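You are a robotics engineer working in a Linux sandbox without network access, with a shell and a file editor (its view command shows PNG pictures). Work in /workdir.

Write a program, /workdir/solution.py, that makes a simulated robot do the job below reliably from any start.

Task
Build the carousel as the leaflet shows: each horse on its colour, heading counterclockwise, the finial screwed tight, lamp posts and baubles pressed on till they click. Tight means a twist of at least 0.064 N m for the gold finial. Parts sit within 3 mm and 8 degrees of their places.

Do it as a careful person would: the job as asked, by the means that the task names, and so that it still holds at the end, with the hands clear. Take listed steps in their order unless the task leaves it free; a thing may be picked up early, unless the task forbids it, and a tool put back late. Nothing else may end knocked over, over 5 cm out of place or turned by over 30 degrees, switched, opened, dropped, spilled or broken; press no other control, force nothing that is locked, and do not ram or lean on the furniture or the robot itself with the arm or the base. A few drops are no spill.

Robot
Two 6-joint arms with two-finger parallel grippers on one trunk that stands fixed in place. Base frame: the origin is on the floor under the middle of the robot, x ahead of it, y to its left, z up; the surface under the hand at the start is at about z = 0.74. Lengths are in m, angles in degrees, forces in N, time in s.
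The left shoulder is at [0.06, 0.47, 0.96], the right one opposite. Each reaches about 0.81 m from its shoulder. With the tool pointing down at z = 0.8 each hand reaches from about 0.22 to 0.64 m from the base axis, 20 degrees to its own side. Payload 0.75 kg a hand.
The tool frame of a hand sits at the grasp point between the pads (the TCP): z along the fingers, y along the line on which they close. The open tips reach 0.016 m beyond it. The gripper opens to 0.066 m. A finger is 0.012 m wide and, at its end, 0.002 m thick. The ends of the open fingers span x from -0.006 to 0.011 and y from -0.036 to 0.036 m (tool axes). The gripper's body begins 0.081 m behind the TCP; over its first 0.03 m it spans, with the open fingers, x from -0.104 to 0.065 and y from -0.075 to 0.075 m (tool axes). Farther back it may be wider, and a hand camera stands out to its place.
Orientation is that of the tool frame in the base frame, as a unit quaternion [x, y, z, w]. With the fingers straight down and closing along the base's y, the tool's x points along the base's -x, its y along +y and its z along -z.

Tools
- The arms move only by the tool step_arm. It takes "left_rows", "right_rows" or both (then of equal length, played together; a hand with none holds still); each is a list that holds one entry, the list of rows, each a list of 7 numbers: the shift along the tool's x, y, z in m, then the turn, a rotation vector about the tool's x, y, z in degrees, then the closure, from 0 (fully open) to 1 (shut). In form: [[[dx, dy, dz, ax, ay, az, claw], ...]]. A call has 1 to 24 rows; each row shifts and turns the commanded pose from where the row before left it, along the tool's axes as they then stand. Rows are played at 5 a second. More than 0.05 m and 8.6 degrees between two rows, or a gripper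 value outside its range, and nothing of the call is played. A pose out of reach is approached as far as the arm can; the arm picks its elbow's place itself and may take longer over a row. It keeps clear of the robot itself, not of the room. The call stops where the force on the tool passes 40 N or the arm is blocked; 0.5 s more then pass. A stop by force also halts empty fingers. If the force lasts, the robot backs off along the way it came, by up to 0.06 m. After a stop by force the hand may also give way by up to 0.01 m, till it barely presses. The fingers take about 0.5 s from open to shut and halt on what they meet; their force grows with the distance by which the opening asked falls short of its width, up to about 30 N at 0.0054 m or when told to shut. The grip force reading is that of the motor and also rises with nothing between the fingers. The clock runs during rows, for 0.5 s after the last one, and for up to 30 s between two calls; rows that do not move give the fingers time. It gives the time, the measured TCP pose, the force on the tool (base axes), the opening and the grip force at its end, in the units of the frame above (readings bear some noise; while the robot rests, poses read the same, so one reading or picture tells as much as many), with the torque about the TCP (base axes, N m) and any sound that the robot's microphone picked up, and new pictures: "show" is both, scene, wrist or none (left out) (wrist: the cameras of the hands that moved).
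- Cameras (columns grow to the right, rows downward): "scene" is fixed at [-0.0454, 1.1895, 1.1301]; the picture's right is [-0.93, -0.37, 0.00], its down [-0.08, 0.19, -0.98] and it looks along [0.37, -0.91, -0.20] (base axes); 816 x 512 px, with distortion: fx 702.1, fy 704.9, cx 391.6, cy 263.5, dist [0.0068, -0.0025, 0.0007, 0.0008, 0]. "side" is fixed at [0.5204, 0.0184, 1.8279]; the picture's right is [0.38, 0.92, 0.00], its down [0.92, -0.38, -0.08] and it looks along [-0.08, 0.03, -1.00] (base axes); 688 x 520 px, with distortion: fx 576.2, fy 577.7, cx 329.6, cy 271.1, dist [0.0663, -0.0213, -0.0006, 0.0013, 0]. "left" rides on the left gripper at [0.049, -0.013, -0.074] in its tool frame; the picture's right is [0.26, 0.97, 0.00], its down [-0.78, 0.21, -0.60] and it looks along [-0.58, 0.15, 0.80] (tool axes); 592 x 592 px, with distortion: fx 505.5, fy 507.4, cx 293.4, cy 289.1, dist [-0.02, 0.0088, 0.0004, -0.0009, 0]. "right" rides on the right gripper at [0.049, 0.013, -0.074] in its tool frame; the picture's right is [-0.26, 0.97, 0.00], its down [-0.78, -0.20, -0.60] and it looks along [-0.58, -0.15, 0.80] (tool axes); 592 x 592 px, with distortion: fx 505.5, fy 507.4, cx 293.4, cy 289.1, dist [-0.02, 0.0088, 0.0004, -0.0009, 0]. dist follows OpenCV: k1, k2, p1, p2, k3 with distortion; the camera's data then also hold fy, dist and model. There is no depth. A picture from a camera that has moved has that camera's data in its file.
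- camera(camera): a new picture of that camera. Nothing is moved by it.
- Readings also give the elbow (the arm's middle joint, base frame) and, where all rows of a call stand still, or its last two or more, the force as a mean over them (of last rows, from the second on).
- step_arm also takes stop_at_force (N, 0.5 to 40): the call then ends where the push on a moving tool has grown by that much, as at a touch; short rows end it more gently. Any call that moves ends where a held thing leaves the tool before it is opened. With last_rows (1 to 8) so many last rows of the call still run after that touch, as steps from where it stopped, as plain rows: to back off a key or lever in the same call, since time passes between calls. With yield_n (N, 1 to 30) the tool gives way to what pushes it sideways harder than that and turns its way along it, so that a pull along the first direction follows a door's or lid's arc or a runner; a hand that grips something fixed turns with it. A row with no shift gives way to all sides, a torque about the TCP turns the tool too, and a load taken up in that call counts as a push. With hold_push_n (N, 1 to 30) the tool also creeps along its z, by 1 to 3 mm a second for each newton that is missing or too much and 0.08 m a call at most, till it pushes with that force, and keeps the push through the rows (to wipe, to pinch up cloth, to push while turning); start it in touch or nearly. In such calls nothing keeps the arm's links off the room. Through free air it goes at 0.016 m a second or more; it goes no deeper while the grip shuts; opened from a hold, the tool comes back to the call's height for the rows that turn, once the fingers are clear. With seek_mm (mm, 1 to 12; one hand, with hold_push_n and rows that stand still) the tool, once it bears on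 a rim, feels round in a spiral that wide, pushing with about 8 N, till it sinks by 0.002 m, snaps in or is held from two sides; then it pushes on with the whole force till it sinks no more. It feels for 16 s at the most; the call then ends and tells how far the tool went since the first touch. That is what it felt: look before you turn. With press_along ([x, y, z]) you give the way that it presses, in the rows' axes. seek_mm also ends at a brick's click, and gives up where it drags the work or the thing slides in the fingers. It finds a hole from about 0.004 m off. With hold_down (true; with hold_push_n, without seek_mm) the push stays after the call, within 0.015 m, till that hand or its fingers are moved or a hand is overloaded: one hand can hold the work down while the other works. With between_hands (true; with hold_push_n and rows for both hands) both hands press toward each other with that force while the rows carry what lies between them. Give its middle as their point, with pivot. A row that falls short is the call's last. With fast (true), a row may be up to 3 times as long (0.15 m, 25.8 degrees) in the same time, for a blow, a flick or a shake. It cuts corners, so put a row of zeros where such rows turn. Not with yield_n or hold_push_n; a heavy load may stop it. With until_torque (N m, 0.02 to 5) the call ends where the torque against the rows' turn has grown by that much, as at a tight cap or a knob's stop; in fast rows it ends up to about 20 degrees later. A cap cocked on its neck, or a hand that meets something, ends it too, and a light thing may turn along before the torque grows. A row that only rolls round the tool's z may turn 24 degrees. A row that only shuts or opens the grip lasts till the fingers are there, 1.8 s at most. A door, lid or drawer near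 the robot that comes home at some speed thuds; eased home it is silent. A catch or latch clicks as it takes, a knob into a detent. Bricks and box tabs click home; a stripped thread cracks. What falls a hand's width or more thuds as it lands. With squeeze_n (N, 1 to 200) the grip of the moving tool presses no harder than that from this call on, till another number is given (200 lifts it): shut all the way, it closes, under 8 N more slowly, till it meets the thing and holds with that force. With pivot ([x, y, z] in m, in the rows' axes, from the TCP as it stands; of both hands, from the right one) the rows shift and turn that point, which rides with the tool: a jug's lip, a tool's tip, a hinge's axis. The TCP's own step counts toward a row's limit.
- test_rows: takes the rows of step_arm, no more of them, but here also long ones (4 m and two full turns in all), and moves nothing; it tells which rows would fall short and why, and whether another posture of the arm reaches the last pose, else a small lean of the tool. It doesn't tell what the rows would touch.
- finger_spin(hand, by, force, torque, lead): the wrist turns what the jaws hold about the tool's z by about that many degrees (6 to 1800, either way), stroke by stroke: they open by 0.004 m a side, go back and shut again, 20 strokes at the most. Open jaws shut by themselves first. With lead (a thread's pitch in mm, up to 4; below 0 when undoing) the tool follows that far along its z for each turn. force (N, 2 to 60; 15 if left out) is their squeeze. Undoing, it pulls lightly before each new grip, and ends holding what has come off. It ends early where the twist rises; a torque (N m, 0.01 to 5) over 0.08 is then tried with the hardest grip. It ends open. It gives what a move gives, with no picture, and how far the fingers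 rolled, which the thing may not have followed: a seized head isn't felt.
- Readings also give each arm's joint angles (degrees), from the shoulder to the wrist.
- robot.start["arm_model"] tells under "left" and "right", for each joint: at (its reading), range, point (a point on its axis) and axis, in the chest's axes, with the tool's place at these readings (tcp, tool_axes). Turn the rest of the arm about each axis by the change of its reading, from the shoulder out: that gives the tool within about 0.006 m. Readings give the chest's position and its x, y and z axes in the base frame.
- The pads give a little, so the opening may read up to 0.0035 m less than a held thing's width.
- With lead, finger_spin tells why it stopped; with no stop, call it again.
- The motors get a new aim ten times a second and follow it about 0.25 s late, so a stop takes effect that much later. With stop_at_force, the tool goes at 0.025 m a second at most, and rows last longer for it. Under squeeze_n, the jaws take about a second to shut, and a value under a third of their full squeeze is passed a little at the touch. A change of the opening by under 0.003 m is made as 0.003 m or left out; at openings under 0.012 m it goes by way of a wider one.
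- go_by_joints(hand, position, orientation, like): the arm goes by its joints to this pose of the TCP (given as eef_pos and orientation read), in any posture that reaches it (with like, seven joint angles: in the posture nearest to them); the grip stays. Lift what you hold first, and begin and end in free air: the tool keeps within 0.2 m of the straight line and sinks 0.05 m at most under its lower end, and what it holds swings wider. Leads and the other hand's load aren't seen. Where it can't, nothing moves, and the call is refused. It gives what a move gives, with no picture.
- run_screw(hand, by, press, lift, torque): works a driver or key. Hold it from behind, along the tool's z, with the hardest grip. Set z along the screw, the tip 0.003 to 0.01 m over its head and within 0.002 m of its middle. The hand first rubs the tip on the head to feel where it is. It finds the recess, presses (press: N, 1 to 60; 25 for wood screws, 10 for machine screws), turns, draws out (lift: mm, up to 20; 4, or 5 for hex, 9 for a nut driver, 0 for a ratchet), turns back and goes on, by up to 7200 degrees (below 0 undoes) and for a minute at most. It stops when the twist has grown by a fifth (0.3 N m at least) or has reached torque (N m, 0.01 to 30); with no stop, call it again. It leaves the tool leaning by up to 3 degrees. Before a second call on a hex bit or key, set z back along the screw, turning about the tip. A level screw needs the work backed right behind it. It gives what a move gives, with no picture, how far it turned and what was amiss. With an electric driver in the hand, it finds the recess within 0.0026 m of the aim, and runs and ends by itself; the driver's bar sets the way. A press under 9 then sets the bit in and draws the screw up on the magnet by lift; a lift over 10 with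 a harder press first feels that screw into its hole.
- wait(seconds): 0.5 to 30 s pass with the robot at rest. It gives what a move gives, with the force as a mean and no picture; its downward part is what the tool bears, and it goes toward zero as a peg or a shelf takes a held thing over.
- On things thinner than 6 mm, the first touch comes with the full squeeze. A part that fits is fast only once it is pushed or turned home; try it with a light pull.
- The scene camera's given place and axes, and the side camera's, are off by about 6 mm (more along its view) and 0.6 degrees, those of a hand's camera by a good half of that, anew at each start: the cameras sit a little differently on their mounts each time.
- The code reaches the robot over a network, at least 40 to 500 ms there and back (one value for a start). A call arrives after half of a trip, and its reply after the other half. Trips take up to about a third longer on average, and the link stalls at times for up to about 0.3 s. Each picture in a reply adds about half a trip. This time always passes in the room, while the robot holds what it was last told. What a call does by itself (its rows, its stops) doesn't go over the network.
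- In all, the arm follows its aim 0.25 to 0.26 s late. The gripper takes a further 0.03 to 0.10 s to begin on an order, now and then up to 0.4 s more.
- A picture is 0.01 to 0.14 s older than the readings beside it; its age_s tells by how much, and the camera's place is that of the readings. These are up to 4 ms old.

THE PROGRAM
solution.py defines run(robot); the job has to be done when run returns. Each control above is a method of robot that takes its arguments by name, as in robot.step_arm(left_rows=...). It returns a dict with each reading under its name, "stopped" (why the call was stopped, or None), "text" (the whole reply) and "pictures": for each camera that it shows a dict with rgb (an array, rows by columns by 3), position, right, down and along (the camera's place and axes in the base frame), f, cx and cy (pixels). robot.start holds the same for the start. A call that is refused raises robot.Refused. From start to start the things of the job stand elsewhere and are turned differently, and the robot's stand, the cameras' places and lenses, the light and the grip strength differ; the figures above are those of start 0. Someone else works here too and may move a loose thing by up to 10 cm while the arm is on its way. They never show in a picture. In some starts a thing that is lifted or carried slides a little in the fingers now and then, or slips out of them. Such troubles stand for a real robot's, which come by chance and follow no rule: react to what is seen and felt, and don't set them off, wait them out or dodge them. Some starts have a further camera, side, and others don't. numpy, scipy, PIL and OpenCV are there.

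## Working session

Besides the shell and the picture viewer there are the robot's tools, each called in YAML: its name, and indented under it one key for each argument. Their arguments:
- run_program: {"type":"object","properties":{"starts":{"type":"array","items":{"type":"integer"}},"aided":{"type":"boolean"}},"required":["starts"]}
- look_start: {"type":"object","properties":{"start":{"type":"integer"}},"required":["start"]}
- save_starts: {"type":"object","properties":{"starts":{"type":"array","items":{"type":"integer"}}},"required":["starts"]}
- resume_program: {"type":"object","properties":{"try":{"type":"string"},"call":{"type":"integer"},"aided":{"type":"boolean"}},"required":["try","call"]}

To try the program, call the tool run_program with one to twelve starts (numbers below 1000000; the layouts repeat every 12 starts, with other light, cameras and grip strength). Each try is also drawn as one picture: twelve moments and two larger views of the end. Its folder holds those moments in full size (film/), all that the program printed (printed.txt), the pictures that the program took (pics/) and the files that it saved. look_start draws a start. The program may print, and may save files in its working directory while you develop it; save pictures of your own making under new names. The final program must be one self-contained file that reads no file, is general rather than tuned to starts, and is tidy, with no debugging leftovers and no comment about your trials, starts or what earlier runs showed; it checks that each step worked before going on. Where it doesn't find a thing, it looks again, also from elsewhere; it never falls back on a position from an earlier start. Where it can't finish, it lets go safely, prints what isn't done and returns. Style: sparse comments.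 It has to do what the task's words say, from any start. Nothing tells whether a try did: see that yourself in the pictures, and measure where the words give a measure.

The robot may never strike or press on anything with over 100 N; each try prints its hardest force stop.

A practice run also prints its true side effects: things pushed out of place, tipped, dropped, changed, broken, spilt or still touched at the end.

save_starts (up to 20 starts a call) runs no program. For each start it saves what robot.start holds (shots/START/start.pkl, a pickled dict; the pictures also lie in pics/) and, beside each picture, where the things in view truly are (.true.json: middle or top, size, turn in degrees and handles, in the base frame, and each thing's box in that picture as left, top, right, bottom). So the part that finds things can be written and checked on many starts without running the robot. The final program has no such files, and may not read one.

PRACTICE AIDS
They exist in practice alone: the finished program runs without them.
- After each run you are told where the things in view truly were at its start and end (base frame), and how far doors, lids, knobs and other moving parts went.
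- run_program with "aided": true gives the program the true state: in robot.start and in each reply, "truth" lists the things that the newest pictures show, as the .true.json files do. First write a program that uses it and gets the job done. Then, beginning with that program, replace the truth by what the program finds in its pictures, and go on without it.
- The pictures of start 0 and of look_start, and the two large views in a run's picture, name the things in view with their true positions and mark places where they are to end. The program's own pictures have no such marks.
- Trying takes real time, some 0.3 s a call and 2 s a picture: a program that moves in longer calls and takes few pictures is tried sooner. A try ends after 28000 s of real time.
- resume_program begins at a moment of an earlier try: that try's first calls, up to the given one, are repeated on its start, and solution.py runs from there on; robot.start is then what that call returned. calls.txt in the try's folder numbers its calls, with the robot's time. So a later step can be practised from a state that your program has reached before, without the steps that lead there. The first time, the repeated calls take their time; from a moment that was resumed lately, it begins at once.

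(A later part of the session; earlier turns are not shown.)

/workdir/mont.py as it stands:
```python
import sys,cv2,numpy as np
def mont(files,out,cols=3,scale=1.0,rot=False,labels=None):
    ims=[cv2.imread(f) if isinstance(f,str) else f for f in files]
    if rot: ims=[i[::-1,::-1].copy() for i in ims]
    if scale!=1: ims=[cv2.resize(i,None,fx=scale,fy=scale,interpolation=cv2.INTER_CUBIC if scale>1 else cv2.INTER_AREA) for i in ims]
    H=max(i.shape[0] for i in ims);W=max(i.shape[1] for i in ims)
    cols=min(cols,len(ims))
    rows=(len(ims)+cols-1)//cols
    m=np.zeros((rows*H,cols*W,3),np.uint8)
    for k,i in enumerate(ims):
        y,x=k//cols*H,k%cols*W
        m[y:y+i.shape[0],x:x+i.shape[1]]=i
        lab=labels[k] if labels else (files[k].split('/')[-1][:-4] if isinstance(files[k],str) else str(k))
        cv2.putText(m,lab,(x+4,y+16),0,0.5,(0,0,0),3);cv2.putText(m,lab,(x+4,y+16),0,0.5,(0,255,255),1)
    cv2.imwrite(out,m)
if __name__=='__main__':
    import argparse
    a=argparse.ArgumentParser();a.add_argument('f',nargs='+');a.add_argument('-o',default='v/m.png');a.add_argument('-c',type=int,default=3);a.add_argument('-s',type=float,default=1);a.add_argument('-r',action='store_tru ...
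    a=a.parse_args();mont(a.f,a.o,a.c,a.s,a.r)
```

run_program:
  starts: [180,181,182,183,184,185,186,187,188,189,190,191]

```text
start 180: the program ran to its end; ended at 2538 s after 1571 calls; force stops 1, the hardest at 40 N; side effects: none; picture: runs/040_start180/film.png
truly, at the start (base frame, m): pink horse middle [0.371, -0.019, 0.784], turned 127.0 degrees; teal horse middle [0.383, 0.048, 0.784], turned -172.0 degrees; purple horse middle [0.53, -0.045, 0.789], turned -90.0 degrees; white horse middle [0.31, -0.138, 0.784], turned 173.0 degrees; lower column middle [0.474, -0.33, 0.765], turned -93.0 degrees; upper column middle [0.53, -0.195, 0.797], turned -90.0 degrees; striped canopy middle [0.39, 0.314, 0.772], turned -11.0 degrees; lamp post middle [0.653, -0.068, 0.753], turned -6.0 degrees; lamp post middle [0.578, -0.094, 0.759], turned -20.0 degrees; lamp post middle [0.605, 0.199, 0.759], turned -74.0 degrees; lamp post middle [0.578, -0.155, 0.759], turned 57.0 degrees; gold finial middle [0.404, 0.19, 0.752], turned 78.0 degrees; purple bauble middle [0.572, 0.396, 0.76], turned 142.0 degrees; purple bauble middle [0.627, 0.343, 0.763], turned -90.0 degrees; purple bauble middle [0.629, 0.073, 0.76], turned -143.0 degrees; purple bauble middle [0.666, 0.113, 0.748], turned -91.0 degrees
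truly, at the end (base frame, m): pink horse middle [0.477, 0.095, 0.824], turned -90.0 degrees; teal horse middle [0.53, 0.051, 0.824], turned -1.0 degrees; purple horse middle [0.574, 0.104, 0.824], turned 90.0 degrees; white horse middle [0.521, 0.148, 0.824], turned 180.0 degrees; lower column middle [0.525, 0.099, 0.805], turned -91.0 degrees; upper column middle [0.525, 0.099, 0.872], turned -3.0 degrees; striped canopy middle [0.526, 0.099, 0.893], turned -180.0 degrees; lamp post middle [0.478, 0.053, 0.813], turned -36.0 degrees; lamp post middle [0.573, 0.146, 0.813], turned 85.0 degrees; lamp post middle [0.479, 0.147, 0.813], turned -174.0 degrees; lamp post middle [0.572, 0.052, 0.813], turned 101.0 degrees; gold finial middle [0.525, 0.099, 0.933], turned 59.0 degrees; purple bauble middle [0.58, 0.099, 0.902], turned 86.0 degrees; purple bauble middle [0.526, 0.045, 0.902], turned 171.0 degrees; purple bauble middle [0.472, 0.099, 0.902], turned 43.0 degrees; purple bauble middle [0.526, 0.153, 0.902], turned 113.0 degrees
Trouble: the left hand falls short.
Trouble: the white horse is not where it was.
Trouble: the right arm was stopped.
Trouble: the lamp post does not click.
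Trouble: the lamp post is not in its place.
The carousel is built.

start 181: the program ran to its end; ended at 2480 s after 1287 calls; force stops 0; side effects: none; picture: runs/040_start181/film.png
truly, at the start (base frame, m): pink horse middle [0.318, -0.239, 0.784], turned -108.0 degrees; teal horse middle [0.355, -0.107, 0.784], turned 8.0 degrees; purple horse middle [0.53, -0.245, 0.789], turned -90.0 degrees; white horse middle [0.325, -0.159, 0.784], turned -109.0 degrees; lower column middle [0.462, -0.452, 0.765], turned -54.0 degrees; upper column middle [0.355, -0.412, 0.757], turned -67.0 degrees; striped canopy middle [0.427, 0.092, 0.775], turned 3.0 degrees; lamp post middle [0.629, -0.318, 0.759], turned -18.0 degrees; lamp post middle [0.676, -0.306, 0.747], turned 38.0 degrees; lamp post middle [0.642, -0.192, 0.759], turned 58.0 degrees; lamp post middle [0.606, -0.402, 0.759], turned -65.0 degrees; gold finial middle [0.498, 0.212, 0.764], turned -125.0 degrees; purple bauble middle [0.565, 0.167, 0.76], turned 21.0 degrees; purple bauble middle [0.629, 0.172, 0.76], turned 72.0 degrees; purple bauble middle [0.638, -0.081, 0.76], turned -20.0 degrees; purple bauble middle [0.602, 0.09, 0.76], turned -58.0 degrees
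truly, at the end (base frame, m): pink horse middle [0.477, -0.104, 0.824], turned -90.0 degrees; teal horse middle [0.529, -0.148, 0.824], turned 0.0 degrees; purple horse middle [0.574, -0.095, 0.824], turned 90.0 degrees; white horse middle [0.521, -0.052, 0.824], turned 179.0 degrees; lower column middle [0.525, -0.1, 0.805], turned 89.0 degrees; upper column middle [0.525, -0.1, 0.872], turned 89.0 degrees; striped canopy middle [0.525, -0.099, 0.893], turned 0.0 degrees; lamp post middle [0.573, -0.053, 0.813], turned 124.0 degrees; lamp post middle [0.478, -0.146, 0.813], turned -120.0 degrees; lamp post middle [0.479, -0.052, 0.813], turned 70.0 degrees; lamp post middle [0.572, -0.147, 0.813], turned 161.0 degrees; gold finial middle [0.525, -0.1, 0.933], turned 14.0 degrees; purple bauble middle [0.579, -0.1, 0.902], turned 113.0 degrees; purple bauble middle [0.471, -0.099, 0.902], turned 66.0 degrees; purple bauble middle [0.525, -0.045, 0.902], turned -49.0 degrees; purple bauble middle [0.524, -0.153, 0.902], turned -33.0 degrees
The carousel is built.

start 182: the program ran to its end; ended at 2253 s after 1121 calls; force stops 0; side effects: none; picture: runs/040_start182/film.png
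truly, at the start (base frame, m): pink horse middle [0.345, -0.15, 0.784], turned 109.0 degrees; teal horse middle [0.322, -0.049, 0.784], turned -11.0 degrees; purple horse middle [0.358, 0.06, 0.784], turned 22.0 degrees; white horse middle [0.38, 0.003, 0.784], turned -103.0 degrees; lower column middle [0.37, -0.184, 0.757], turned 96.0 degrees; upper column middle [0.53, -0.195, 0.797], turned -90.0 degrees; striped canopy middle [0.51, 0.28, 0.775], turned -90.0 degrees; lamp post middle [0.644, 0.205, 0.759], turned -1.0 degrees; lamp post middle [0.62, -0.033, 0.759], turned -63.0 degrees; lamp post middle [0.558, -0.124, 0.759], turned 64.0 degrees; lamp post middle [0.655, -0.138, 0.753], turned -15.0 degrees; gold finial middle [0.389, 0.24, 0.752], turned -166.0 degrees; purple bauble middle [0.6, 0.386, 0.76], turned -147.0 degrees; purple bauble middle [0.627, 0.343, 0.763], turned -90.0 degrees; purple bauble middle [0.649, 0.311, 0.76], turned -89.0 degrees; purple bauble middle [0.627, 0.239, 0.763], turned -90.0 degrees
truly, at the end (base frame, m): pink horse middle [0.477, 0.096, 0.824], turned -91.0 degrees; teal horse middle [0.529, 0.052, 0.824], turned 0.0 degrees; purple horse middle [0.572, 0.105, 0.824], turned 90.0 degrees; white horse middle [0.521, 0.148, 0.824], turned 180.0 degrees; lower column middle [0.525, 0.1, 0.805], turned -90.0 degrees; upper column middle [0.525, 0.1, 0.872], turned -90.0 degrees; striped canopy middle [0.525, 0.1, 0.893], turned 1.0 degrees; lamp post middle [0.478, 0.147, 0.813], turned -147.0 degrees; lamp post middle [0.572, 0.053, 0.813], turned -119.0 degrees; lamp post middle [0.572, 0.147, 0.813], turned 165.0 degrees; lamp post middle [0.478, 0.053, 0.813], turned 93.0 degrees; gold finial middle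 [0.525, 0.1, 0.933], turned -15.0 degrees; purple bauble middle [0.524, 0.154, 0.902], turned 64.0 degrees; purple bauble middle [0.471, 0.099, 0.902], turned -163.0 degrees; purple bauble middle [0.579, 0.101, 0.902], turned 137.0 degrees; purple bauble middle [0.526, 0.046, 0.902], turned 12.0 degrees
The carousel is built.

start 183: the program ran to its end; ended at 2097 s after 1313 calls; force stops 0; side effects: none; picture: runs/040_start183/film.png
truly, at the start (base frame, m): pink horse middle [0.465, -0.33, 0.789], turned -90.0 degrees; teal horse middle [0.367, -0.179, 0.784], turned -165.0 degrees; purple horse middle [0.357, -0.128, 0.784], turned -171.0 degrees; white horse middle [0.53, -0.33, 0.789], turned -90.0 degrees; lower column middle [0.448, -0.455, 0.765], turned 107.0 degrees; upper column middle [0.329, -0.313, 0.792], turned -138.0 degrees; striped canopy middle [0.468, 0.081, 0.775], turned 105.0 degrees; lamp post middle [0.664, -0.267, 0.747], turned -12.0 degrees; lamp post middle [0.636, -0.108, 0.759], turned 29.0 degrees; lamp post middle [0.642, -0.144, 0.757], turned 25.0 degrees; lamp post middle [0.653, -0.39, 0.755], turned -14.0 degrees; gold finial middle [0.536, 0.221, 0.764], turned -2.0 degrees; purple bauble middle [0.569, 0.195, 0.76], turned -167.0 degrees; purple bauble middle [0.627, 0.184, 0.76], turned -134.0 degrees; purple bauble middle [0.593, 0.114, 0.76], turned -75.0 degrees; purple bauble middle [0.59, -0.201, 0.76], turned -106.0 degrees
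truly, at the end (base frame, m): pink horse middle [0.477, -0.104, 0.824], turned -90.0 degrees; teal horse middle [0.53, -0.148, 0.824], turned 0.0 degrees; purple horse middle [0.573, -0.096, 0.824], turned 89.0 degrees; white horse middle [0.521, -0.052, 0.824], turned 180.0 degrees; lower column middle [0.525, -0.1, 0.805], turned -91.0 degrees; upper column middle [0.525, -0.1, 0.872], turned 90.0 degrees; striped canopy middle [0.525, -0.1, 0.893], turned 90.0 degrees; lamp post middle [0.479, -0.053, 0.813], turned -127.0 degrees; lamp post middle [0.478, -0.147, 0.813], turned 175.0 degrees; lamp post middle [0.572, -0.147, 0.813], turned -102.0 degrees; lamp post middle [0.573, -0.053, 0.813], turned -97.0 degrees; gold finial middle [0.525, -0.1, 0.933], turned 65.0 degrees; purple bauble middle [0.525, -0.154, 0.902], turned 151.0 degrees; purple bauble middle [0.579, -0.1, 0.902], turned -132.0 degrees; purple bauble middle [0.525, -0.046, 0.902], turned 131.0 degrees; purple bauble middle [0.471, -0.1, 0.902], turned 131.0 degrees
Trouble: the left hand falls short.
The carousel is built.

start 184: the program ran to its end; ended at 1783 s after 1168 calls; force stops 0; side effects: none; picture: runs/040_start184/film.png
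truly, at the start (base frame, m): pink horse middle [0.403, -0.268, 0.784], turned 68.0 degrees; teal horse middle [0.465, -0.145, 0.789], turned -90.0 degrees; purple horse middle [0.53, -0.145, 0.789], turned -90.0 degrees; white horse middle [0.53, -0.23, 0.789], turned -90.0 degrees; lower column middle [0.329, -0.373, 0.765], turned -146.0 degrees; upper column middle [0.341, -0.063, 0.792], turned 151.0 degrees; striped canopy middle [0.51, 0.18, 0.775], turned -90.0 degrees; lamp post middle [0.656, -0.185, 0.753], turned -60.0 degrees; lamp post middle [0.625, -0.068, 0.759], turned -22.0 degrees; lamp post middle [0.64, -0.222, 0.759], turned -74.0 degrees; lamp post middle [0.615, -0.302, 0.759], turned -3.0 degrees; gold finial middle [0.475, 0.308, 0.764], turned -32.0 degrees; purple bauble middle [0.611, 0.281, 0.76], turned 17.0 degrees; purple bauble middle [0.564, 0.297, 0.76], turned 66.0 degrees; purple bauble middle [0.682, 0.232, 0.748], turned 82.0 degrees; purple bauble middle [0.637, 0.094, 0.76], turned -37.0 degrees
truly, at the end (base frame, m): pink horse middle [0.478, -0.004, 0.824], turned -91.0 degrees; teal horse middle [0.53, -0.047, 0.824], turned 0.0 degrees; purple horse middle [0.574, 0.005, 0.824], turned 89.0 degrees; white horse middle [0.521, 0.049, 0.824], turned 180.0 degrees; lower column middle [0.526, 0.0, 0.805], turned 0.0 degrees; upper column middle [0.526, 0.0, 0.872], turned 180.0 degrees; striped canopy middle [0.526, 0.0, 0.893], turned 1.0 degrees; lamp post middle [0.478, -0.046, 0.813], turned 146.0 degrees; lamp post middle [0.479, 0.048, 0.813], turned 173.0 degrees; lamp post middle [0.572, -0.047, 0.813], turned -176.0 degrees; lamp post middle [0.573, 0.047, 0.813], turned 62.0 degrees; gold finial middle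 [0.526, 0.0, 0.933], turned 28.0 degrees; purple bauble middle [0.526, -0.054, 0.902], turned 165.0 degrees; purple bauble middle [0.472, 0.0, 0.902], turned 67.0 degrees; purple bauble middle [0.525, 0.054, 0.902], turned -174.0 degrees; purple bauble middle [0.58, 0.001, 0.902], turned 107.0 degrees
The carousel is built.

start 185: the program ran to its end; ended at 2259 s after 1279 calls; force stops 0; side effects: none; picture: runs/040_start185/film.png
truly, at the start (base frame, m): pink horse middle [0.465, -0.23, 0.789], turned -90.0 degrees; teal horse middle [0.357, 0.0, 0.784], turned 0.0 degrees; purple horse middle [0.402, -0.081, 0.784], turned -87.0 degrees; white horse middle [0.53, -0.23, 0.789], turned -90.0 degrees; lower column middle [0.414, -0.408, 0.765], turned 160.0 degrees; upper column middle [0.342, -0.184, 0.757], turned 81.0 degrees; striped canopy middle [0.422, 0.226, 0.775], turned 16.0 degrees; lamp post middle [0.566, -0.174, 0.759], turned 9.0 degrees; lamp post middle [0.662, -0.084, 0.747], turned 0.0 degrees; lamp post middle [0.667, -0.178, 0.747], turned -28.0 degrees; lamp post middle [0.59, -0.267, 0.759], turned -14.0 degrees; gold finial middle [0.511, 0.344, 0.749], turned -162.0 degrees; purple bauble middle [0.601, 0.297, 0.76], turned 120.0 degrees; purple bauble middle [0.626, 0.233, 0.76], turned -10.0 degrees; purple bauble middle [0.631, 0.013, 0.76], turned -102.0 degrees; purple bauble middle [0.671, 0.133, 0.748], turned 112.0 degrees
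truly, at the end (base frame, m): pink horse middle [0.477, -0.004, 0.824], turned -90.0 degrees; teal horse middle [0.53, -0.048, 0.824], turned 0.0 degrees; purple horse middle [0.573, 0.005, 0.824], turned 90.0 degrees; white horse middle [0.521, 0.048, 0.824], turned 179.0 degrees; lower column middle [0.526, 0.001, 0.805], turned -91.0 degrees; upper column middle [0.526, 0.001, 0.872], turned -91.0 degrees; striped canopy middle [0.526, 0.001, 0.893], turned 90.0 degrees; lamp post middle [0.479, 0.048, 0.813], turned -99.0 degrees; lamp post middle [0.478, -0.046, 0.813], turned 53.0 degrees; lamp post middle [0.573, 0.047, 0.813], turned 90.0 degrees; lamp post middle [0.572, -0.047, 0.813], turned -128.0 degrees; gold finial middle [0.526, 0.001, 0.933], turned -7.0 degrees; purple bauble middle [0.472, 0.0, 0.902], turned 167.0 degrees; purple bauble middle [0.58, 0.001, 0.902], turned 95.0 degrees; purple bauble middle [0.525, 0.055, 0.902], turned 113.0 degrees; purple bauble middle [0.526, -0.053, 0.902], turned 168.0 degrees
Trouble: the bauble slipped out of the hand.
The carousel is built.

start 186: the program ran to its end; ended at 2298 s after 1291 calls; force stops 0; side effects: none; picture: runs/040_start186/film.png
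truly, at the start (base frame, m): pink horse middle [0.357, -0.256, 0.784], turned -129.0 degrees; teal horse middle [0.353, -0.022, 0.784], turned 3.0 degrees; purple horse middle [0.405, -0.149, 0.784], turned -46.0 degrees; white horse middle [0.343, -0.086, 0.784], turned -165.0 degrees; lower column middle [0.451, -0.403, 0.765], turned 129.0 degrees; upper column middle [0.53, -0.295, 0.797], turned -90.0 degrees; striped canopy middle [0.396, 0.218, 0.772], turned -94.0 degrees; lamp post middle [0.644, 0.066, 0.759], turned -47.0 degrees; lamp post middle [0.592, -0.216, 0.759], turned -76.0 degrees; lamp post middle [0.559, -0.217, 0.759], turned -43.0 degrees; lamp post middle [0.635, -0.3, 0.759], turned -29.0 degrees; gold finial middle [0.509, 0.359, 0.752], turned -173.0 degrees; purple bauble middle [0.627, 0.295, 0.763], turned -90.0 degrees; purple bauble middle [0.591, 0.278, 0.76], turned -4.0 degrees; purple bauble middle [0.662, 0.105, 0.748], turned 35.0 degrees; purple bauble middle [0.623, -0.149, 0.76], turned 114.0 degrees
truly, at the end (base frame, m): pink horse middle [0.477, -0.004, 0.824], turned -91.0 degrees; teal horse middle [0.529, -0.048, 0.824], turned -1.0 degrees; purple horse middle [0.573, 0.004, 0.824], turned 89.0 degrees; white horse middle [0.521, 0.048, 0.824], turned 180.0 degrees; lower column middle [0.525, 0.0, 0.805], turned 177.0 degrees; upper column middle [0.525, 0.0, 0.872], turned -6.0 degrees; striped canopy middle [0.525, 0.0, 0.893], turned 1.0 degrees; lamp post middle [0.572, 0.047, 0.813], turned 161.0 degrees; lamp post middle [0.478, 0.047, 0.813], turned -145.0 degrees; lamp post middle [0.572, -0.047, 0.813], turned -125.0 degrees; lamp post middle [0.478, -0.047, 0.813], turned -108.0 degrees; gold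 finial middle [0.525, 0.0, 0.933], turned -14.0 degrees; purple bauble middle [0.526, -0.054, 0.902], turned -145.0 degrees; purple bauble middle [0.471, -0.001, 0.902], turned 156.0 degrees; purple bauble middle [0.579, 0.001, 0.902], turned -161.0 degrees; purple bauble middle [0.524, 0.054, 0.902], turned 33.0 degrees
Trouble: the left hand falls short.
Trouble: the teal horse is not where it was.
Trouble: the left hand falls short.
Trouble: the left hand falls short.
Trouble: the bauble cannot be brought to its place in this grip.
The carousel is built.

start 187: the program ran to its end; ended at 1864 s after 1076 calls; force stops 0; side effects: none; picture: runs/040_start187/film.png
truly, at the start (base frame, m): pink horse middle [0.411, -0.026, 0.784], turned 45.0 degrees; teal horse middle [0.412, 0.04, 0.784], turned 43.0 degrees; purple horse middle [0.406, -0.172, 0.784], turned -7.0 degrees; white horse middle [0.403, -0.133, 0.784], turned -170.0 degrees; lower column middle [0.47, -0.279, 0.765], turned 88.0 degrees; upper column middle [0.53, -0.195, 0.797], turned -90.0 degrees; striped canopy middle [0.447, 0.307, 0.775], turned 107.0 degrees; lamp post middle [0.601, -0.048, 0.759], turned -144.0 degrees; lamp post middle [0.565, -0.089, 0.759], turned -65.0 degrees; lamp post middle [0.622, -0.085, 0.759], turned -26.0 degrees; lamp post middle [0.634, -0.186, 0.759], turned 68.0 degrees; gold finial middle [0.552, 0.473, 0.749], turned 177.0 degrees; purple bauble middle [0.598, 0.362, 0.76], turned -37.0 degrees; purple bauble middle [0.583, 0.398, 0.76], turned -165.0 degrees; purple bauble middle [0.637, -0.044, 0.76], turned 77.0 degrees; purple bauble middle [0.571, 0.288, 0.76], turned -107.0 degrees
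truly, at the end (base frame, m): pink horse middle [0.477, 0.095, 0.824], turned -91.0 degrees; teal horse middle [0.529, 0.052, 0.824], turned -1.0 degrees; purple horse middle [0.574, 0.104, 0.824], turned 89.0 degrees; white horse middle [0.522, 0.148, 0.824], turned 180.0 degrees; lower column middle [0.526, 0.1, 0.805], turned -1.0 degrees; upper column middle [0.526, 0.101, 0.872], turned 0.0 degrees; striped canopy middle [0.527, 0.101, 0.893], turned -89.0 degrees; lamp post middle [0.478, 0.053, 0.813], turned 160.0 degrees; lamp post middle [0.573, 0.146, 0.813], turned 80.0 degrees; lamp post middle [0.572, 0.052, 0.813], turned -120.0 degrees; lamp post middle [0.479, 0.147, 0.813], turned -138.0 degrees; gold finial middle [0.526, 0.101, 0.933], turned 133.0 degrees; purple bauble middle [0.473, 0.1, 0.902], turned -160.0 degrees; purple bauble middle [0.526, 0.155, 0.902], turned 68.0 degrees; purple bauble middle [0.581, 0.102, 0.902], turned 120.0 degrees; purple bauble middle [0.527, 0.047, 0.902], turned 165.0 degrees
The carousel is built.

start 188: the program ran to its end; ended at 2575 s after 1393 calls; force stops 0; side effects: none; picture: runs/040_start188/film.png
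truly, at the start (base frame, m): pink horse middle [0.333, -0.226, 0.784], turned 164.0 degrees; teal horse middle [0.346, -0.063, 0.784], turned -31.0 degrees; purple horse middle [0.292, -0.125, 0.784], turned 37.0 degrees; white horse middle [0.53, -0.23, 0.789], turned -90.0 degrees; lower column middle [0.401, -0.328, 0.765], turned 119.0 degrees; upper column middle [0.53, -0.295, 0.797], turned -90.0 degrees; striped canopy middle [0.51, 0.18, 0.775], turned -90.0 degrees; lamp post middle [0.557, -0.162, 0.759], turned 9.0 degrees; lamp post middle [0.663, -0.085, 0.753], turned 29.0 degrees; lamp post middle [0.635, -0.199, 0.759], turned 4.0 degrees; lamp post middle [0.573, -0.277, 0.759], turned 59.0 degrees; gold finial middle [0.51, 0.295, 0.769], turned -90.0 degrees; purple bauble middle [0.593, 0.289, 0.76], turned 138.0 degrees; purple bauble middle [0.659, 0.24, 0.751], turned 18.0 degrees; purple bauble middle [0.662, 0.075, 0.748], turned 81.0 degrees; purple bauble middle [0.575, -0.11, 0.76], turned 162.0 degrees
truly, at the end (base frame, m): pink horse middle [0.478, -0.004, 0.824], turned -90.0 degrees; teal horse middle [0.53, -0.048, 0.824], turned 0.0 degrees; purple horse middle [0.574, 0.004, 0.824], turned 90.0 degrees; white horse middle [0.521, 0.048, 0.824], turned 180.0 degrees; lower column middle [0.526, 0.0, 0.805], turned 0.0 degrees; upper column middle [0.526, 0.0, 0.872], turned 0.0 degrees; striped canopy middle [0.526, -0.001, 0.893], turned 1.0 degrees; lamp post middle [0.573, 0.047, 0.813], turned -171.0 degrees; lamp post middle [0.479, 0.047, 0.813], turned -95.0 degrees; lamp post middle [0.478, -0.047, 0.813], turned 151.0 degrees; lamp post middle [0.572, -0.047, 0.813], turned -143.0 degrees; gold finial middle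 [0.526, -0.001, 0.933], turned 57.0 degrees; purple bauble middle [0.58, 0.0, 0.902], turned 98.0 degrees; purple bauble middle [0.526, -0.055, 0.902], turned 180.0 degrees; purple bauble middle [0.525, 0.053, 0.902], turned 102.0 degrees; purple bauble middle [0.472, -0.001, 0.902], turned 78.0 degrees
Trouble: the left hand falls short.
Trouble: the white horse does not sit well.
Trouble: the white horse does not sit well.
Trouble: the white horse does not sit well.
Trouble: the teal horse is not where it was.
The carousel is built.

start 189: the program ran to its end; ended at 2066 s after 1303 calls; force stops 0; side effects: none; picture: runs/040_start189/film.png
truly, at the start (base frame, m): pink horse middle [0.386, -0.015, 0.784], turned 70.0 degrees; teal horse middle [0.465, -0.145, 0.789], turned -90.0 degrees; purple horse middle [0.342, -0.16, 0.784], turned 114.0 degrees; white horse middle [0.53, -0.23, 0.789], turned -90.0 degrees; lower column middle [0.431, -0.381, 0.757], turned -5.0 degrees; upper column middle [0.53, -0.295, 0.797], turned -90.0 degrees; striped canopy middle [0.406, 0.203, 0.773], turned 93.0 degrees; lamp post middle [0.577, 0.113, 0.759], turned 35.0 degrees; lamp post middle [0.555, -0.183, 0.759], turned 83.0 degrees; lamp post middle [0.651, -0.153, 0.755], turned 6.0 degrees; lamp post middle [0.558, -0.255, 0.759], turned -55.0 degrees; gold finial middle [0.41, 0.088, 0.749], turned 105.0 degrees; purple bauble middle [0.584, 0.232, 0.76], turned -172.0 degrees; purple bauble middle [0.634, 0.276, 0.76], turned -100.0 degrees; purple bauble middle [0.642, 0.027, 0.76], turned -60.0 degrees; purple bauble middle [0.585, -0.125, 0.76], turned 156.0 degrees
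truly, at the end (base frame, m): pink horse middle [0.477, -0.004, 0.824], turned -90.0 degrees; teal horse middle [0.53, -0.048, 0.824], turned -1.0 degrees; purple horse middle [0.573, 0.004, 0.824], turned 90.0 degrees; white horse middle [0.521, 0.048, 0.824], turned 180.0 degrees; lower column middle [0.525, 0.0, 0.805], turned 90.0 degrees; upper column middle [0.526, -0.001, 0.872], turned -1.0 degrees; striped canopy middle [0.525, 0.0, 0.893], turned 2.0 degrees; lamp post middle [0.572, -0.048, 0.813], turned 113.0 degrees; lamp post middle [0.479, 0.047, 0.813], turned 89.0 degrees; lamp post middle [0.573, 0.046, 0.813], turned -111.0 degrees; lamp post middle [0.478, -0.047, 0.813], turned 104.0 degrees; gold finial middle [0.526, -0.001, 0.933], turned 103.0 degrees; purple bauble middle [0.579, 0.002, 0.902], turned 105.0 degrees; purple bauble middle [0.523, 0.054, 0.902], turned 88.0 degrees; purple bauble middle [0.527, -0.054, 0.902], turned 165.0 degrees; purple bauble middle [0.471, -0.002, 0.902], turned 177.0 degrees
The carousel is built.

start 190: the program ran to its end; ended at 2454 s after 1292 calls; force stops 0; side effects: none; picture: runs/040_start190/film.png
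truly, at the start (base frame, m): pink horse middle [0.465, -0.33, 0.789], turned -90.0 degrees; teal horse middle [0.353, -0.358, 0.784], turned -132.0 degrees; purple horse middle [0.53, -0.245, 0.789], turned -90.0 degrees; white horse middle [0.409, -0.142, 0.784], turned -89.0 degrees; lower column middle [0.335, -0.426, 0.765], turned 145.0 degrees; upper column middle [0.33, -0.144, 0.792], turned -158.0 degrees; striped canopy middle [0.51, 0.08, 0.775], turned -90.0 degrees; lamp post middle [0.645, -0.139, 0.759], turned -38.0 degrees; lamp post middle [0.635, -0.051, 0.759], turned 67.0 degrees; lamp post middle [0.597, -0.205, 0.759], turned -11.0 degrees; lamp post middle [0.625, -0.373, 0.759], turned -20.0 degrees; gold finial middle [0.462, 0.202, 0.764], turned 78.0 degrees; purple bauble middle [0.598, 0.19, 0.76], turned -122.0 degrees; purple bauble middle [0.612, 0.152, 0.76], turned -23.0 degrees; purple bauble middle [0.677, 0.144, 0.748], turned -25.0 degrees; purple bauble middle [0.674, -0.213, 0.748], turned 178.0 degrees
truly, at the end (base frame, m): pink horse middle [0.478, -0.104, 0.824], turned -90.0 degrees; teal horse middle [0.529, -0.148, 0.824], turned -1.0 degrees; purple horse middle [0.574, -0.096, 0.824], turned 89.0 degrees; white horse middle [0.521, -0.052, 0.824], turned -180.0 degrees; lower column middle [0.525, -0.1, 0.805], turned -2.0 degrees; upper column middle [0.525, -0.1, 0.872], turned -1.0 degrees; striped canopy middle [0.525, -0.099, 0.893], turned 180.0 degrees; lamp post middle [0.573, -0.053, 0.813], turned -170.0 degrees; lamp post middle [0.478, -0.146, 0.813], turned -139.0 degrees; lamp post middle [0.479, -0.052, 0.813], turned -94.0 degrees; lamp post middle [0.572, -0.147, 0.813], turned -109.0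 degrees; gold finial middle [0.525, -0.1, 0.933], turned 37.0 degrees; purple bauble middle [0.525, -0.045, 0.902], turned 117.0 degrees; purple bauble middle [0.525, -0.153, 0.902], turned -177.0 degrees; purple bauble middle [0.579, -0.099, 0.902], turned -131.0 degrees; purple bauble middle [0.471, -0.099, 0.902], turned 14.0 degrees
The carousel is built.

start 191: the program ran to its end; ended at 2238 s after 1322 calls; force stops 0; side effects: none; picture: runs/040_start191/film.png
truly, at the start (base frame, m): pink horse middle [0.465, -0.33, 0.789], turned -90.0 degrees; teal horse middle [0.405, -0.218, 0.784], turned -37.0 degrees; purple horse middle [0.365, -0.373, 0.784], turned -63.0 degrees; white horse middle [0.53, -0.33, 0.789], turned -90.0 degrees; lower column middle [0.472, -0.478, 0.765], turned -68.0 degrees; upper column middle [0.338, -0.098, 0.757], turned -109.0 degrees; striped canopy middle [0.51, 0.08, 0.775], turned -90.0 degrees; lamp post middle [0.571, -0.21, 0.759], turned -52.0 degrees; lamp post middle [0.569, -0.243, 0.759], turned 79.0 degrees; lamp post middle [0.612, -0.221, 0.759], turned 12.0 degrees; lamp post middle [0.608, -0.394, 0.759], turned -60.0 degrees; gold finial middle [0.547, 0.258, 0.757], turned 91.0 degrees; purple bauble middle [0.606, 0.209, 0.76], turned -130.0 degrees; purple bauble middle [0.612, 0.151, 0.76], turned -35.0 degrees; purple bauble middle [0.639, -0.063, 0.76], turned -92.0 degrees; purple bauble middle [0.641, -0.14, 0.76], turned 56.0 degrees
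truly, at the end (base frame, m): pink horse middle [0.479, -0.104, 0.824], turned -90.0 degrees; teal horse middle [0.531, -0.148, 0.824], turned 0.0 degrees; purple horse middle [0.574, -0.096, 0.824], turned 90.0 degrees; white horse middle [0.522, -0.053, 0.824], turned 180.0 degrees; lower column middle [0.527, -0.1, 0.805], turned 180.0 degrees; upper column middle [0.527, -0.1, 0.872], turned 91.0 degrees; striped canopy middle [0.527, -0.1, 0.893], turned -90.0 degrees; lamp post middle [0.574, -0.053, 0.813], turned -66.0 degrees; lamp post middle [0.573, -0.147, 0.813], turned -143.0 degrees; lamp post middle [0.48, -0.053, 0.813], turned 172.0 degrees; lamp post middle [0.479, -0.147, 0.813], turned -45.0 degrees; gold finial middle [0.527, -0.1, 0.933], turned 8.0 degrees; purple bauble middle [0.527, -0.046, 0.902], turned 115.0 degrees; purple bauble middle [0.527, -0.154, 0.902], turned 175.0 degrees; purple bauble middle [0.473, -0.099, 0.902], turned 167.0 degrees; purple bauble middle [0.581, -0.1, 0.902], turned -100.0 degrees
Trouble: the lamp post does not click.
Trouble: the lamp post does not click.
Trouble: the lamp post does not click.
Trouble: the lamp post is not in its place.
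Trouble: the left camera cannot be brought there.
Trouble: the canopy is not where it was.
The carousel is built.
```

```bash
cd /workdir; cd runs; ls 040_start180; sed -n '1,3p;400,403p' 040_start180/calls.txt | cut -c1-400; grep -c -i "snap" 040_start180/calls.txt; grep -n -i "stop" 040_start180/calls.txt | cut -c1-300 | head; ls 040_start180/pics | head -5; ls 040_start180/pics | wc -l; ls 040_start180/film
```

```text
calls.txt
film
film.png
pics
printed.txt
solution.py
1 2.1 s go_by_joints
2 4.5 s go_by_joints
3 5.3 s step_arm
400 747.7 s step_arm
401 750.5 s step_arm
402 752.1 s step_arm
403 753.1 s step_arm
0
000_left.json
000_left.png
000_right.json
000_right.png
000_scene.json
576
00_0s.png
01_49s.png
02_152s.png
03_245s.png
04_382s.png
05_585s.png
06_896s.png
07_1102s.png
08_1358s.png
09_1671s.png
10_2279s.png
11_2538s.png
```

```bash
cd /workdir/runs; cat 040_start180/pics/$(ls 040_start180/pics | grep json | sed -n 100p) | tr -d ' \n' | cut -c1-500; echo; ls 040_start191/pics | grep png | sed 's/_/ /; s/eft.png//; s/ight.png//' | sort -n | awk '{printf "%s%s ",$1,$2}' | cut -c1-1500; cat ../dev/mont.py
```

```text
{"position":[0.4569,0.0333,0.9685],"right":[-0.6928,0.6994,-0.1758],"down":[0.0437,0.2841,0.9578],"along":[0.7198,0.6559,-0.2273],"f":505.5,"cx":293.4,"cy":289.1,"fy":507.4,"dist":[-0.02,0.0088,0.0004,-0.0009,0],"model":"radial","age_s":0.064}

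000l 000r 000scene.png 000side.png 003l 006l 008l 011l 015l 017l 020l 022l 025l 028l 030l 033l 035l 037l 040l 042l 045l 047l 051r 054r 056r 059r 062r 064r 067r 070r 072r 075r 077r 080r 082r 084r 087r 089r 092r 094r 098l 105l 118r 125r 139r 149r 157r 159r 163r 168r 179r 187r 200r 207r 220r 227r 234l 238l 243l 259l 263l 269r 285l 287l 291r 319l 321l 325r 353l 355l 360r 362r 364r 368r 374r 380l 384l 390l 404r 411r 417l 420l 426l 441l 444l 450r 468r 474r 479l 483l 489l 503r 510r 523r 529r 536l 538l 544l 556r 567l 570l 574l 581l 584l 589r 600l 603l 606l 613l 616l 620r 632l 635l 641l 648l 650l 654r 666l 670l 675l 682l 685l 692r 695r 697r 703r 709l 712l 719l 727l 730l 737r 740r 743r 749r 754l 756l 765l 772l 775l 778l 780l 782l 785l 792l 795l 800r 803r 808r 813l 815l 817l 820l 826l 833r 836r 842r 853r 855r 857r 859r 874l 877l 882l 889l 899r 902r 907r 916r 919r 926r 932r 939r 945r 953r 961r 969r 977r 986r 994r 1002r 1010r 1018r 1027r 1035r 1043r 1051r 1058r 1065r 1072r 1079r 1087r 1094r 1101r 1108r 1115r 1122r 1129r 1136r 1143r 1150r 1161r 1167r 1173l 1175l 1181l 1193r 1199r 1205l 1208l 1213l 1228l 1230l 1236r 1255r 1261r 1266l 1268l 1274l 1289l 1292l 1299r 1317l 1324l 1332r 1335r 1341r 1344r 1347r 1353r 1363r 1366r 1382l 1386l cat: ../dev/mont.py: No such file or directory
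```

View /workdir/runs/040_start180/film.png

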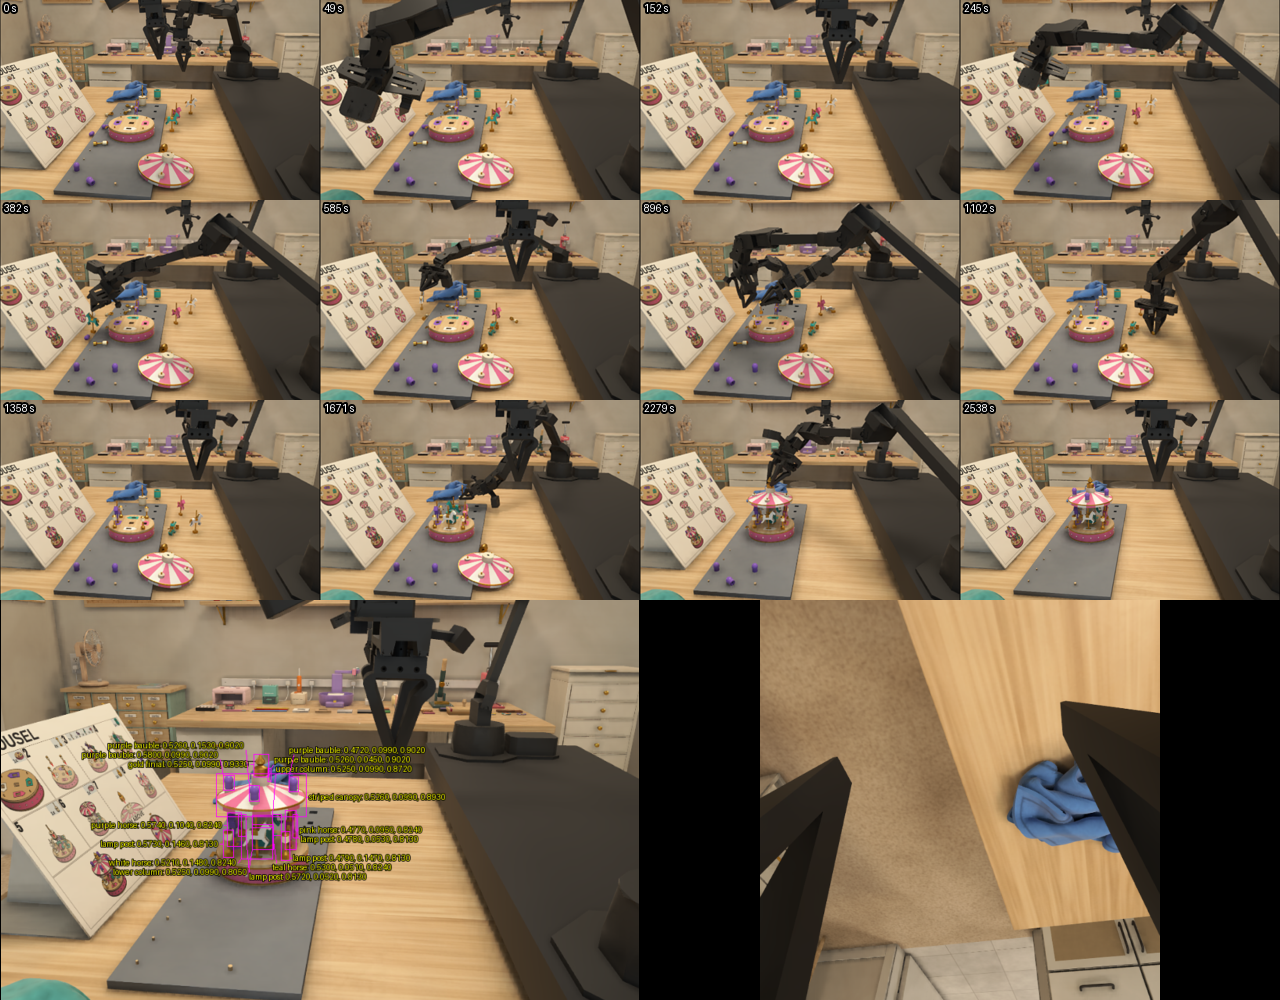

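```bash
cd /workdir; cat > dev/pm.py <<'EOF'
import sys,glob,cv2,numpy as np
run=sys.argv[1]; size=int(sys.argv[2]); cols=int(sys.argv[3]); ims=[]
for n in sys.argv[4].split(','):
    f=glob.glob(f'/workdir/runs/{run}/pics/{int(n):03d}_*.png')[0]; im=cv2.resize(cv2.imread(f),(size,size),interpolation=cv2.INTER_AREA)
    cv2.putText(im,f.split('/')[-1][:-4],(4,16),0,.5,(0,255,255),1); ims.append(im)
while len(ims)%cols: ims.append(0*ims[0])
cv2.imwrite('/workdir/dev/v/m.png',np.vstack([np.hstack(ims[i:i+cols]) for i in range(0,len(ims),cols)]))
EOF
mkdir -p dev/v; python3 dev/pm.py 040_start191 300 4 238,243,259,263,269,287,291,321,325,353,355,362; ls runs/040_start180/pics | grep png | sed 's/_/ /; s/eft.png//; s/ight.png//' | sort -n | awk '$1>330 && $1<800{printf "%s%s ",$1,$2}'
```

```text
332r 334r 339r 342r 351r 360r 371r 373r 377r 380r 390r 394r 396r 398r 401r 410r 416r 428r 436r 445r 448r 451r 454r 465r 467r 472r 475r 485r 491r 504l 510l 516r 518r 524r 539r 545r 553l 556l 565l 579l 582l 588l 604r 607r 612l 614l 616l 618l 620l 622l 624l 626l 629l 631l 633l 636r 638r 640r 642r 644r 646r 648r 650r 653l 659l 665r 668r 674r 690l 696l 711l 717l 722r 725r 731r 749r 755r 767r 771r 777r 783l 786l 792l 
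```

View /workdir/dev/v/m.png

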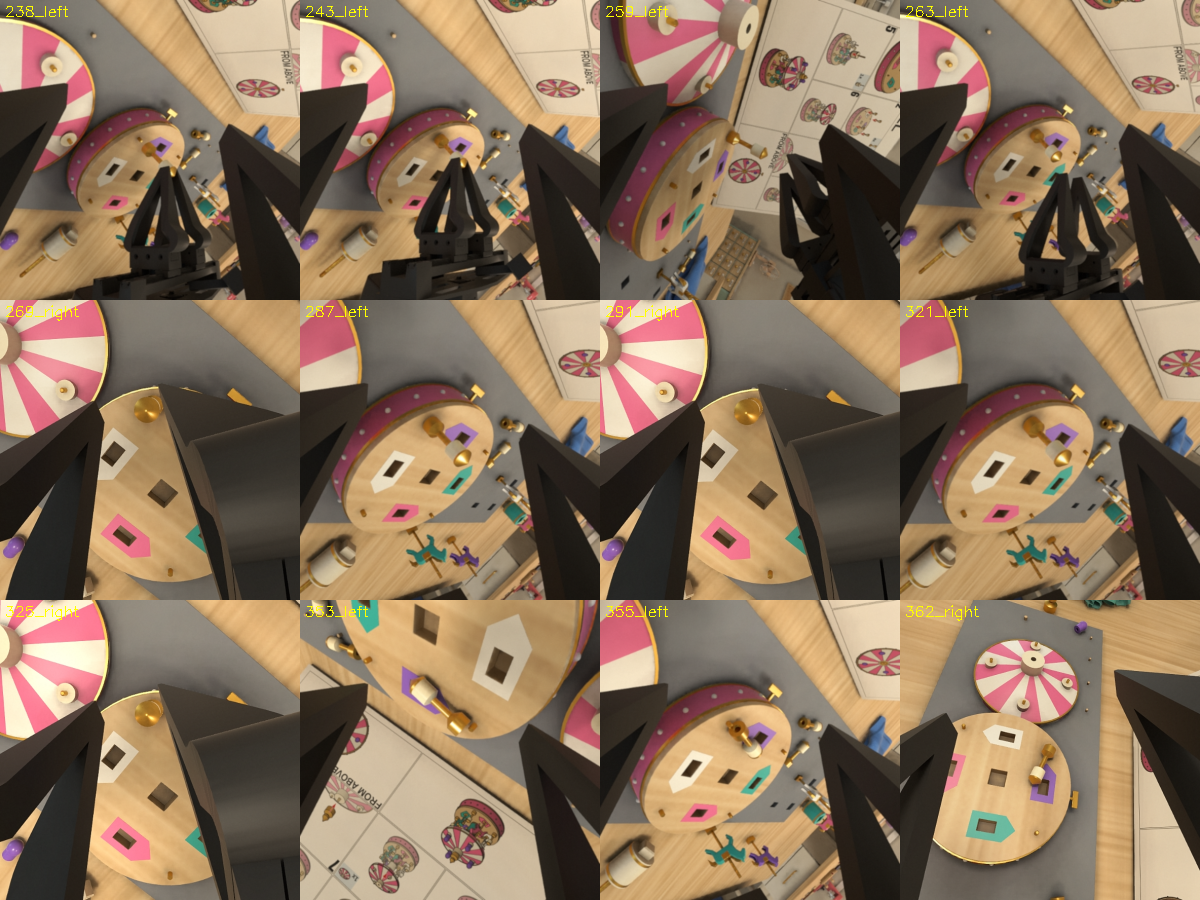

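```bash
cd /workdir; python3 dev/pm.py 040_start180 300 4 510,518,524,539,545,556,565,579,582,588,604,607,612,614,653,659; sed -n '524,612p' runs/040_start180/calls.txt | awk '{printf "%s:%.1f%s ",$1,$2-p,substr($4,1,1); p=$2}'
```

```text
524:941.2s 525:2.2s 526:2.4s 527:2.2s 528:1.0s 529:1.5s 530:0.8s 531:1.0s 532:0.8s 533:2.0g 534:1.9g 535:1.2s 536:2.5g 537:0.8s 538:2.2g 539:1.8g 540:0.8s 541:1.0s 542:2.6g 543:1.4s 544:2.8g 545:0.8s 546:1.7g 547:0.8s 548:2.6g 549:0.8s 550:2.7g 551:0.8s 552:1.2g 553:0.9s 554:1.3g 555:0.8s 556:1.4g 557:0.8s 558:1.6g 559:0.8s 560:1.4g 561:0.8s 562:1.4g 563:0.8s 564:1.4g 565:0.8s 566:1.7g 567:2.3g 568:0.8s 569:1.9g 570:0.7s 571:1.5g 572:0.8s 573:1.5g 574:0.8s 575:1.5g 576:0.8s 577:1.4g 578:0.8s 579:1.3g 580:0.8s 581:1.4g 582:0.8s 583:6.3g 584:1.6g 585:0.8s 586:1.6s 587:2.2s 588:2.2s 589:1.8s 590:1.0s 591:0.8s 592:3.0g 593:1.4g 594:1.0s 595:2.3g 596:0.8s 597:2.0g 598:1.0g 599:0.8s 600:2.4s 601:2.2s 602:2.2s 603:2.2s 604:1.0s 605:0.8s 606:0.9s 607:1.0s 608:2.5g 609:1.0s 610:1.0s 611:1.0s 612:1.0s 
```

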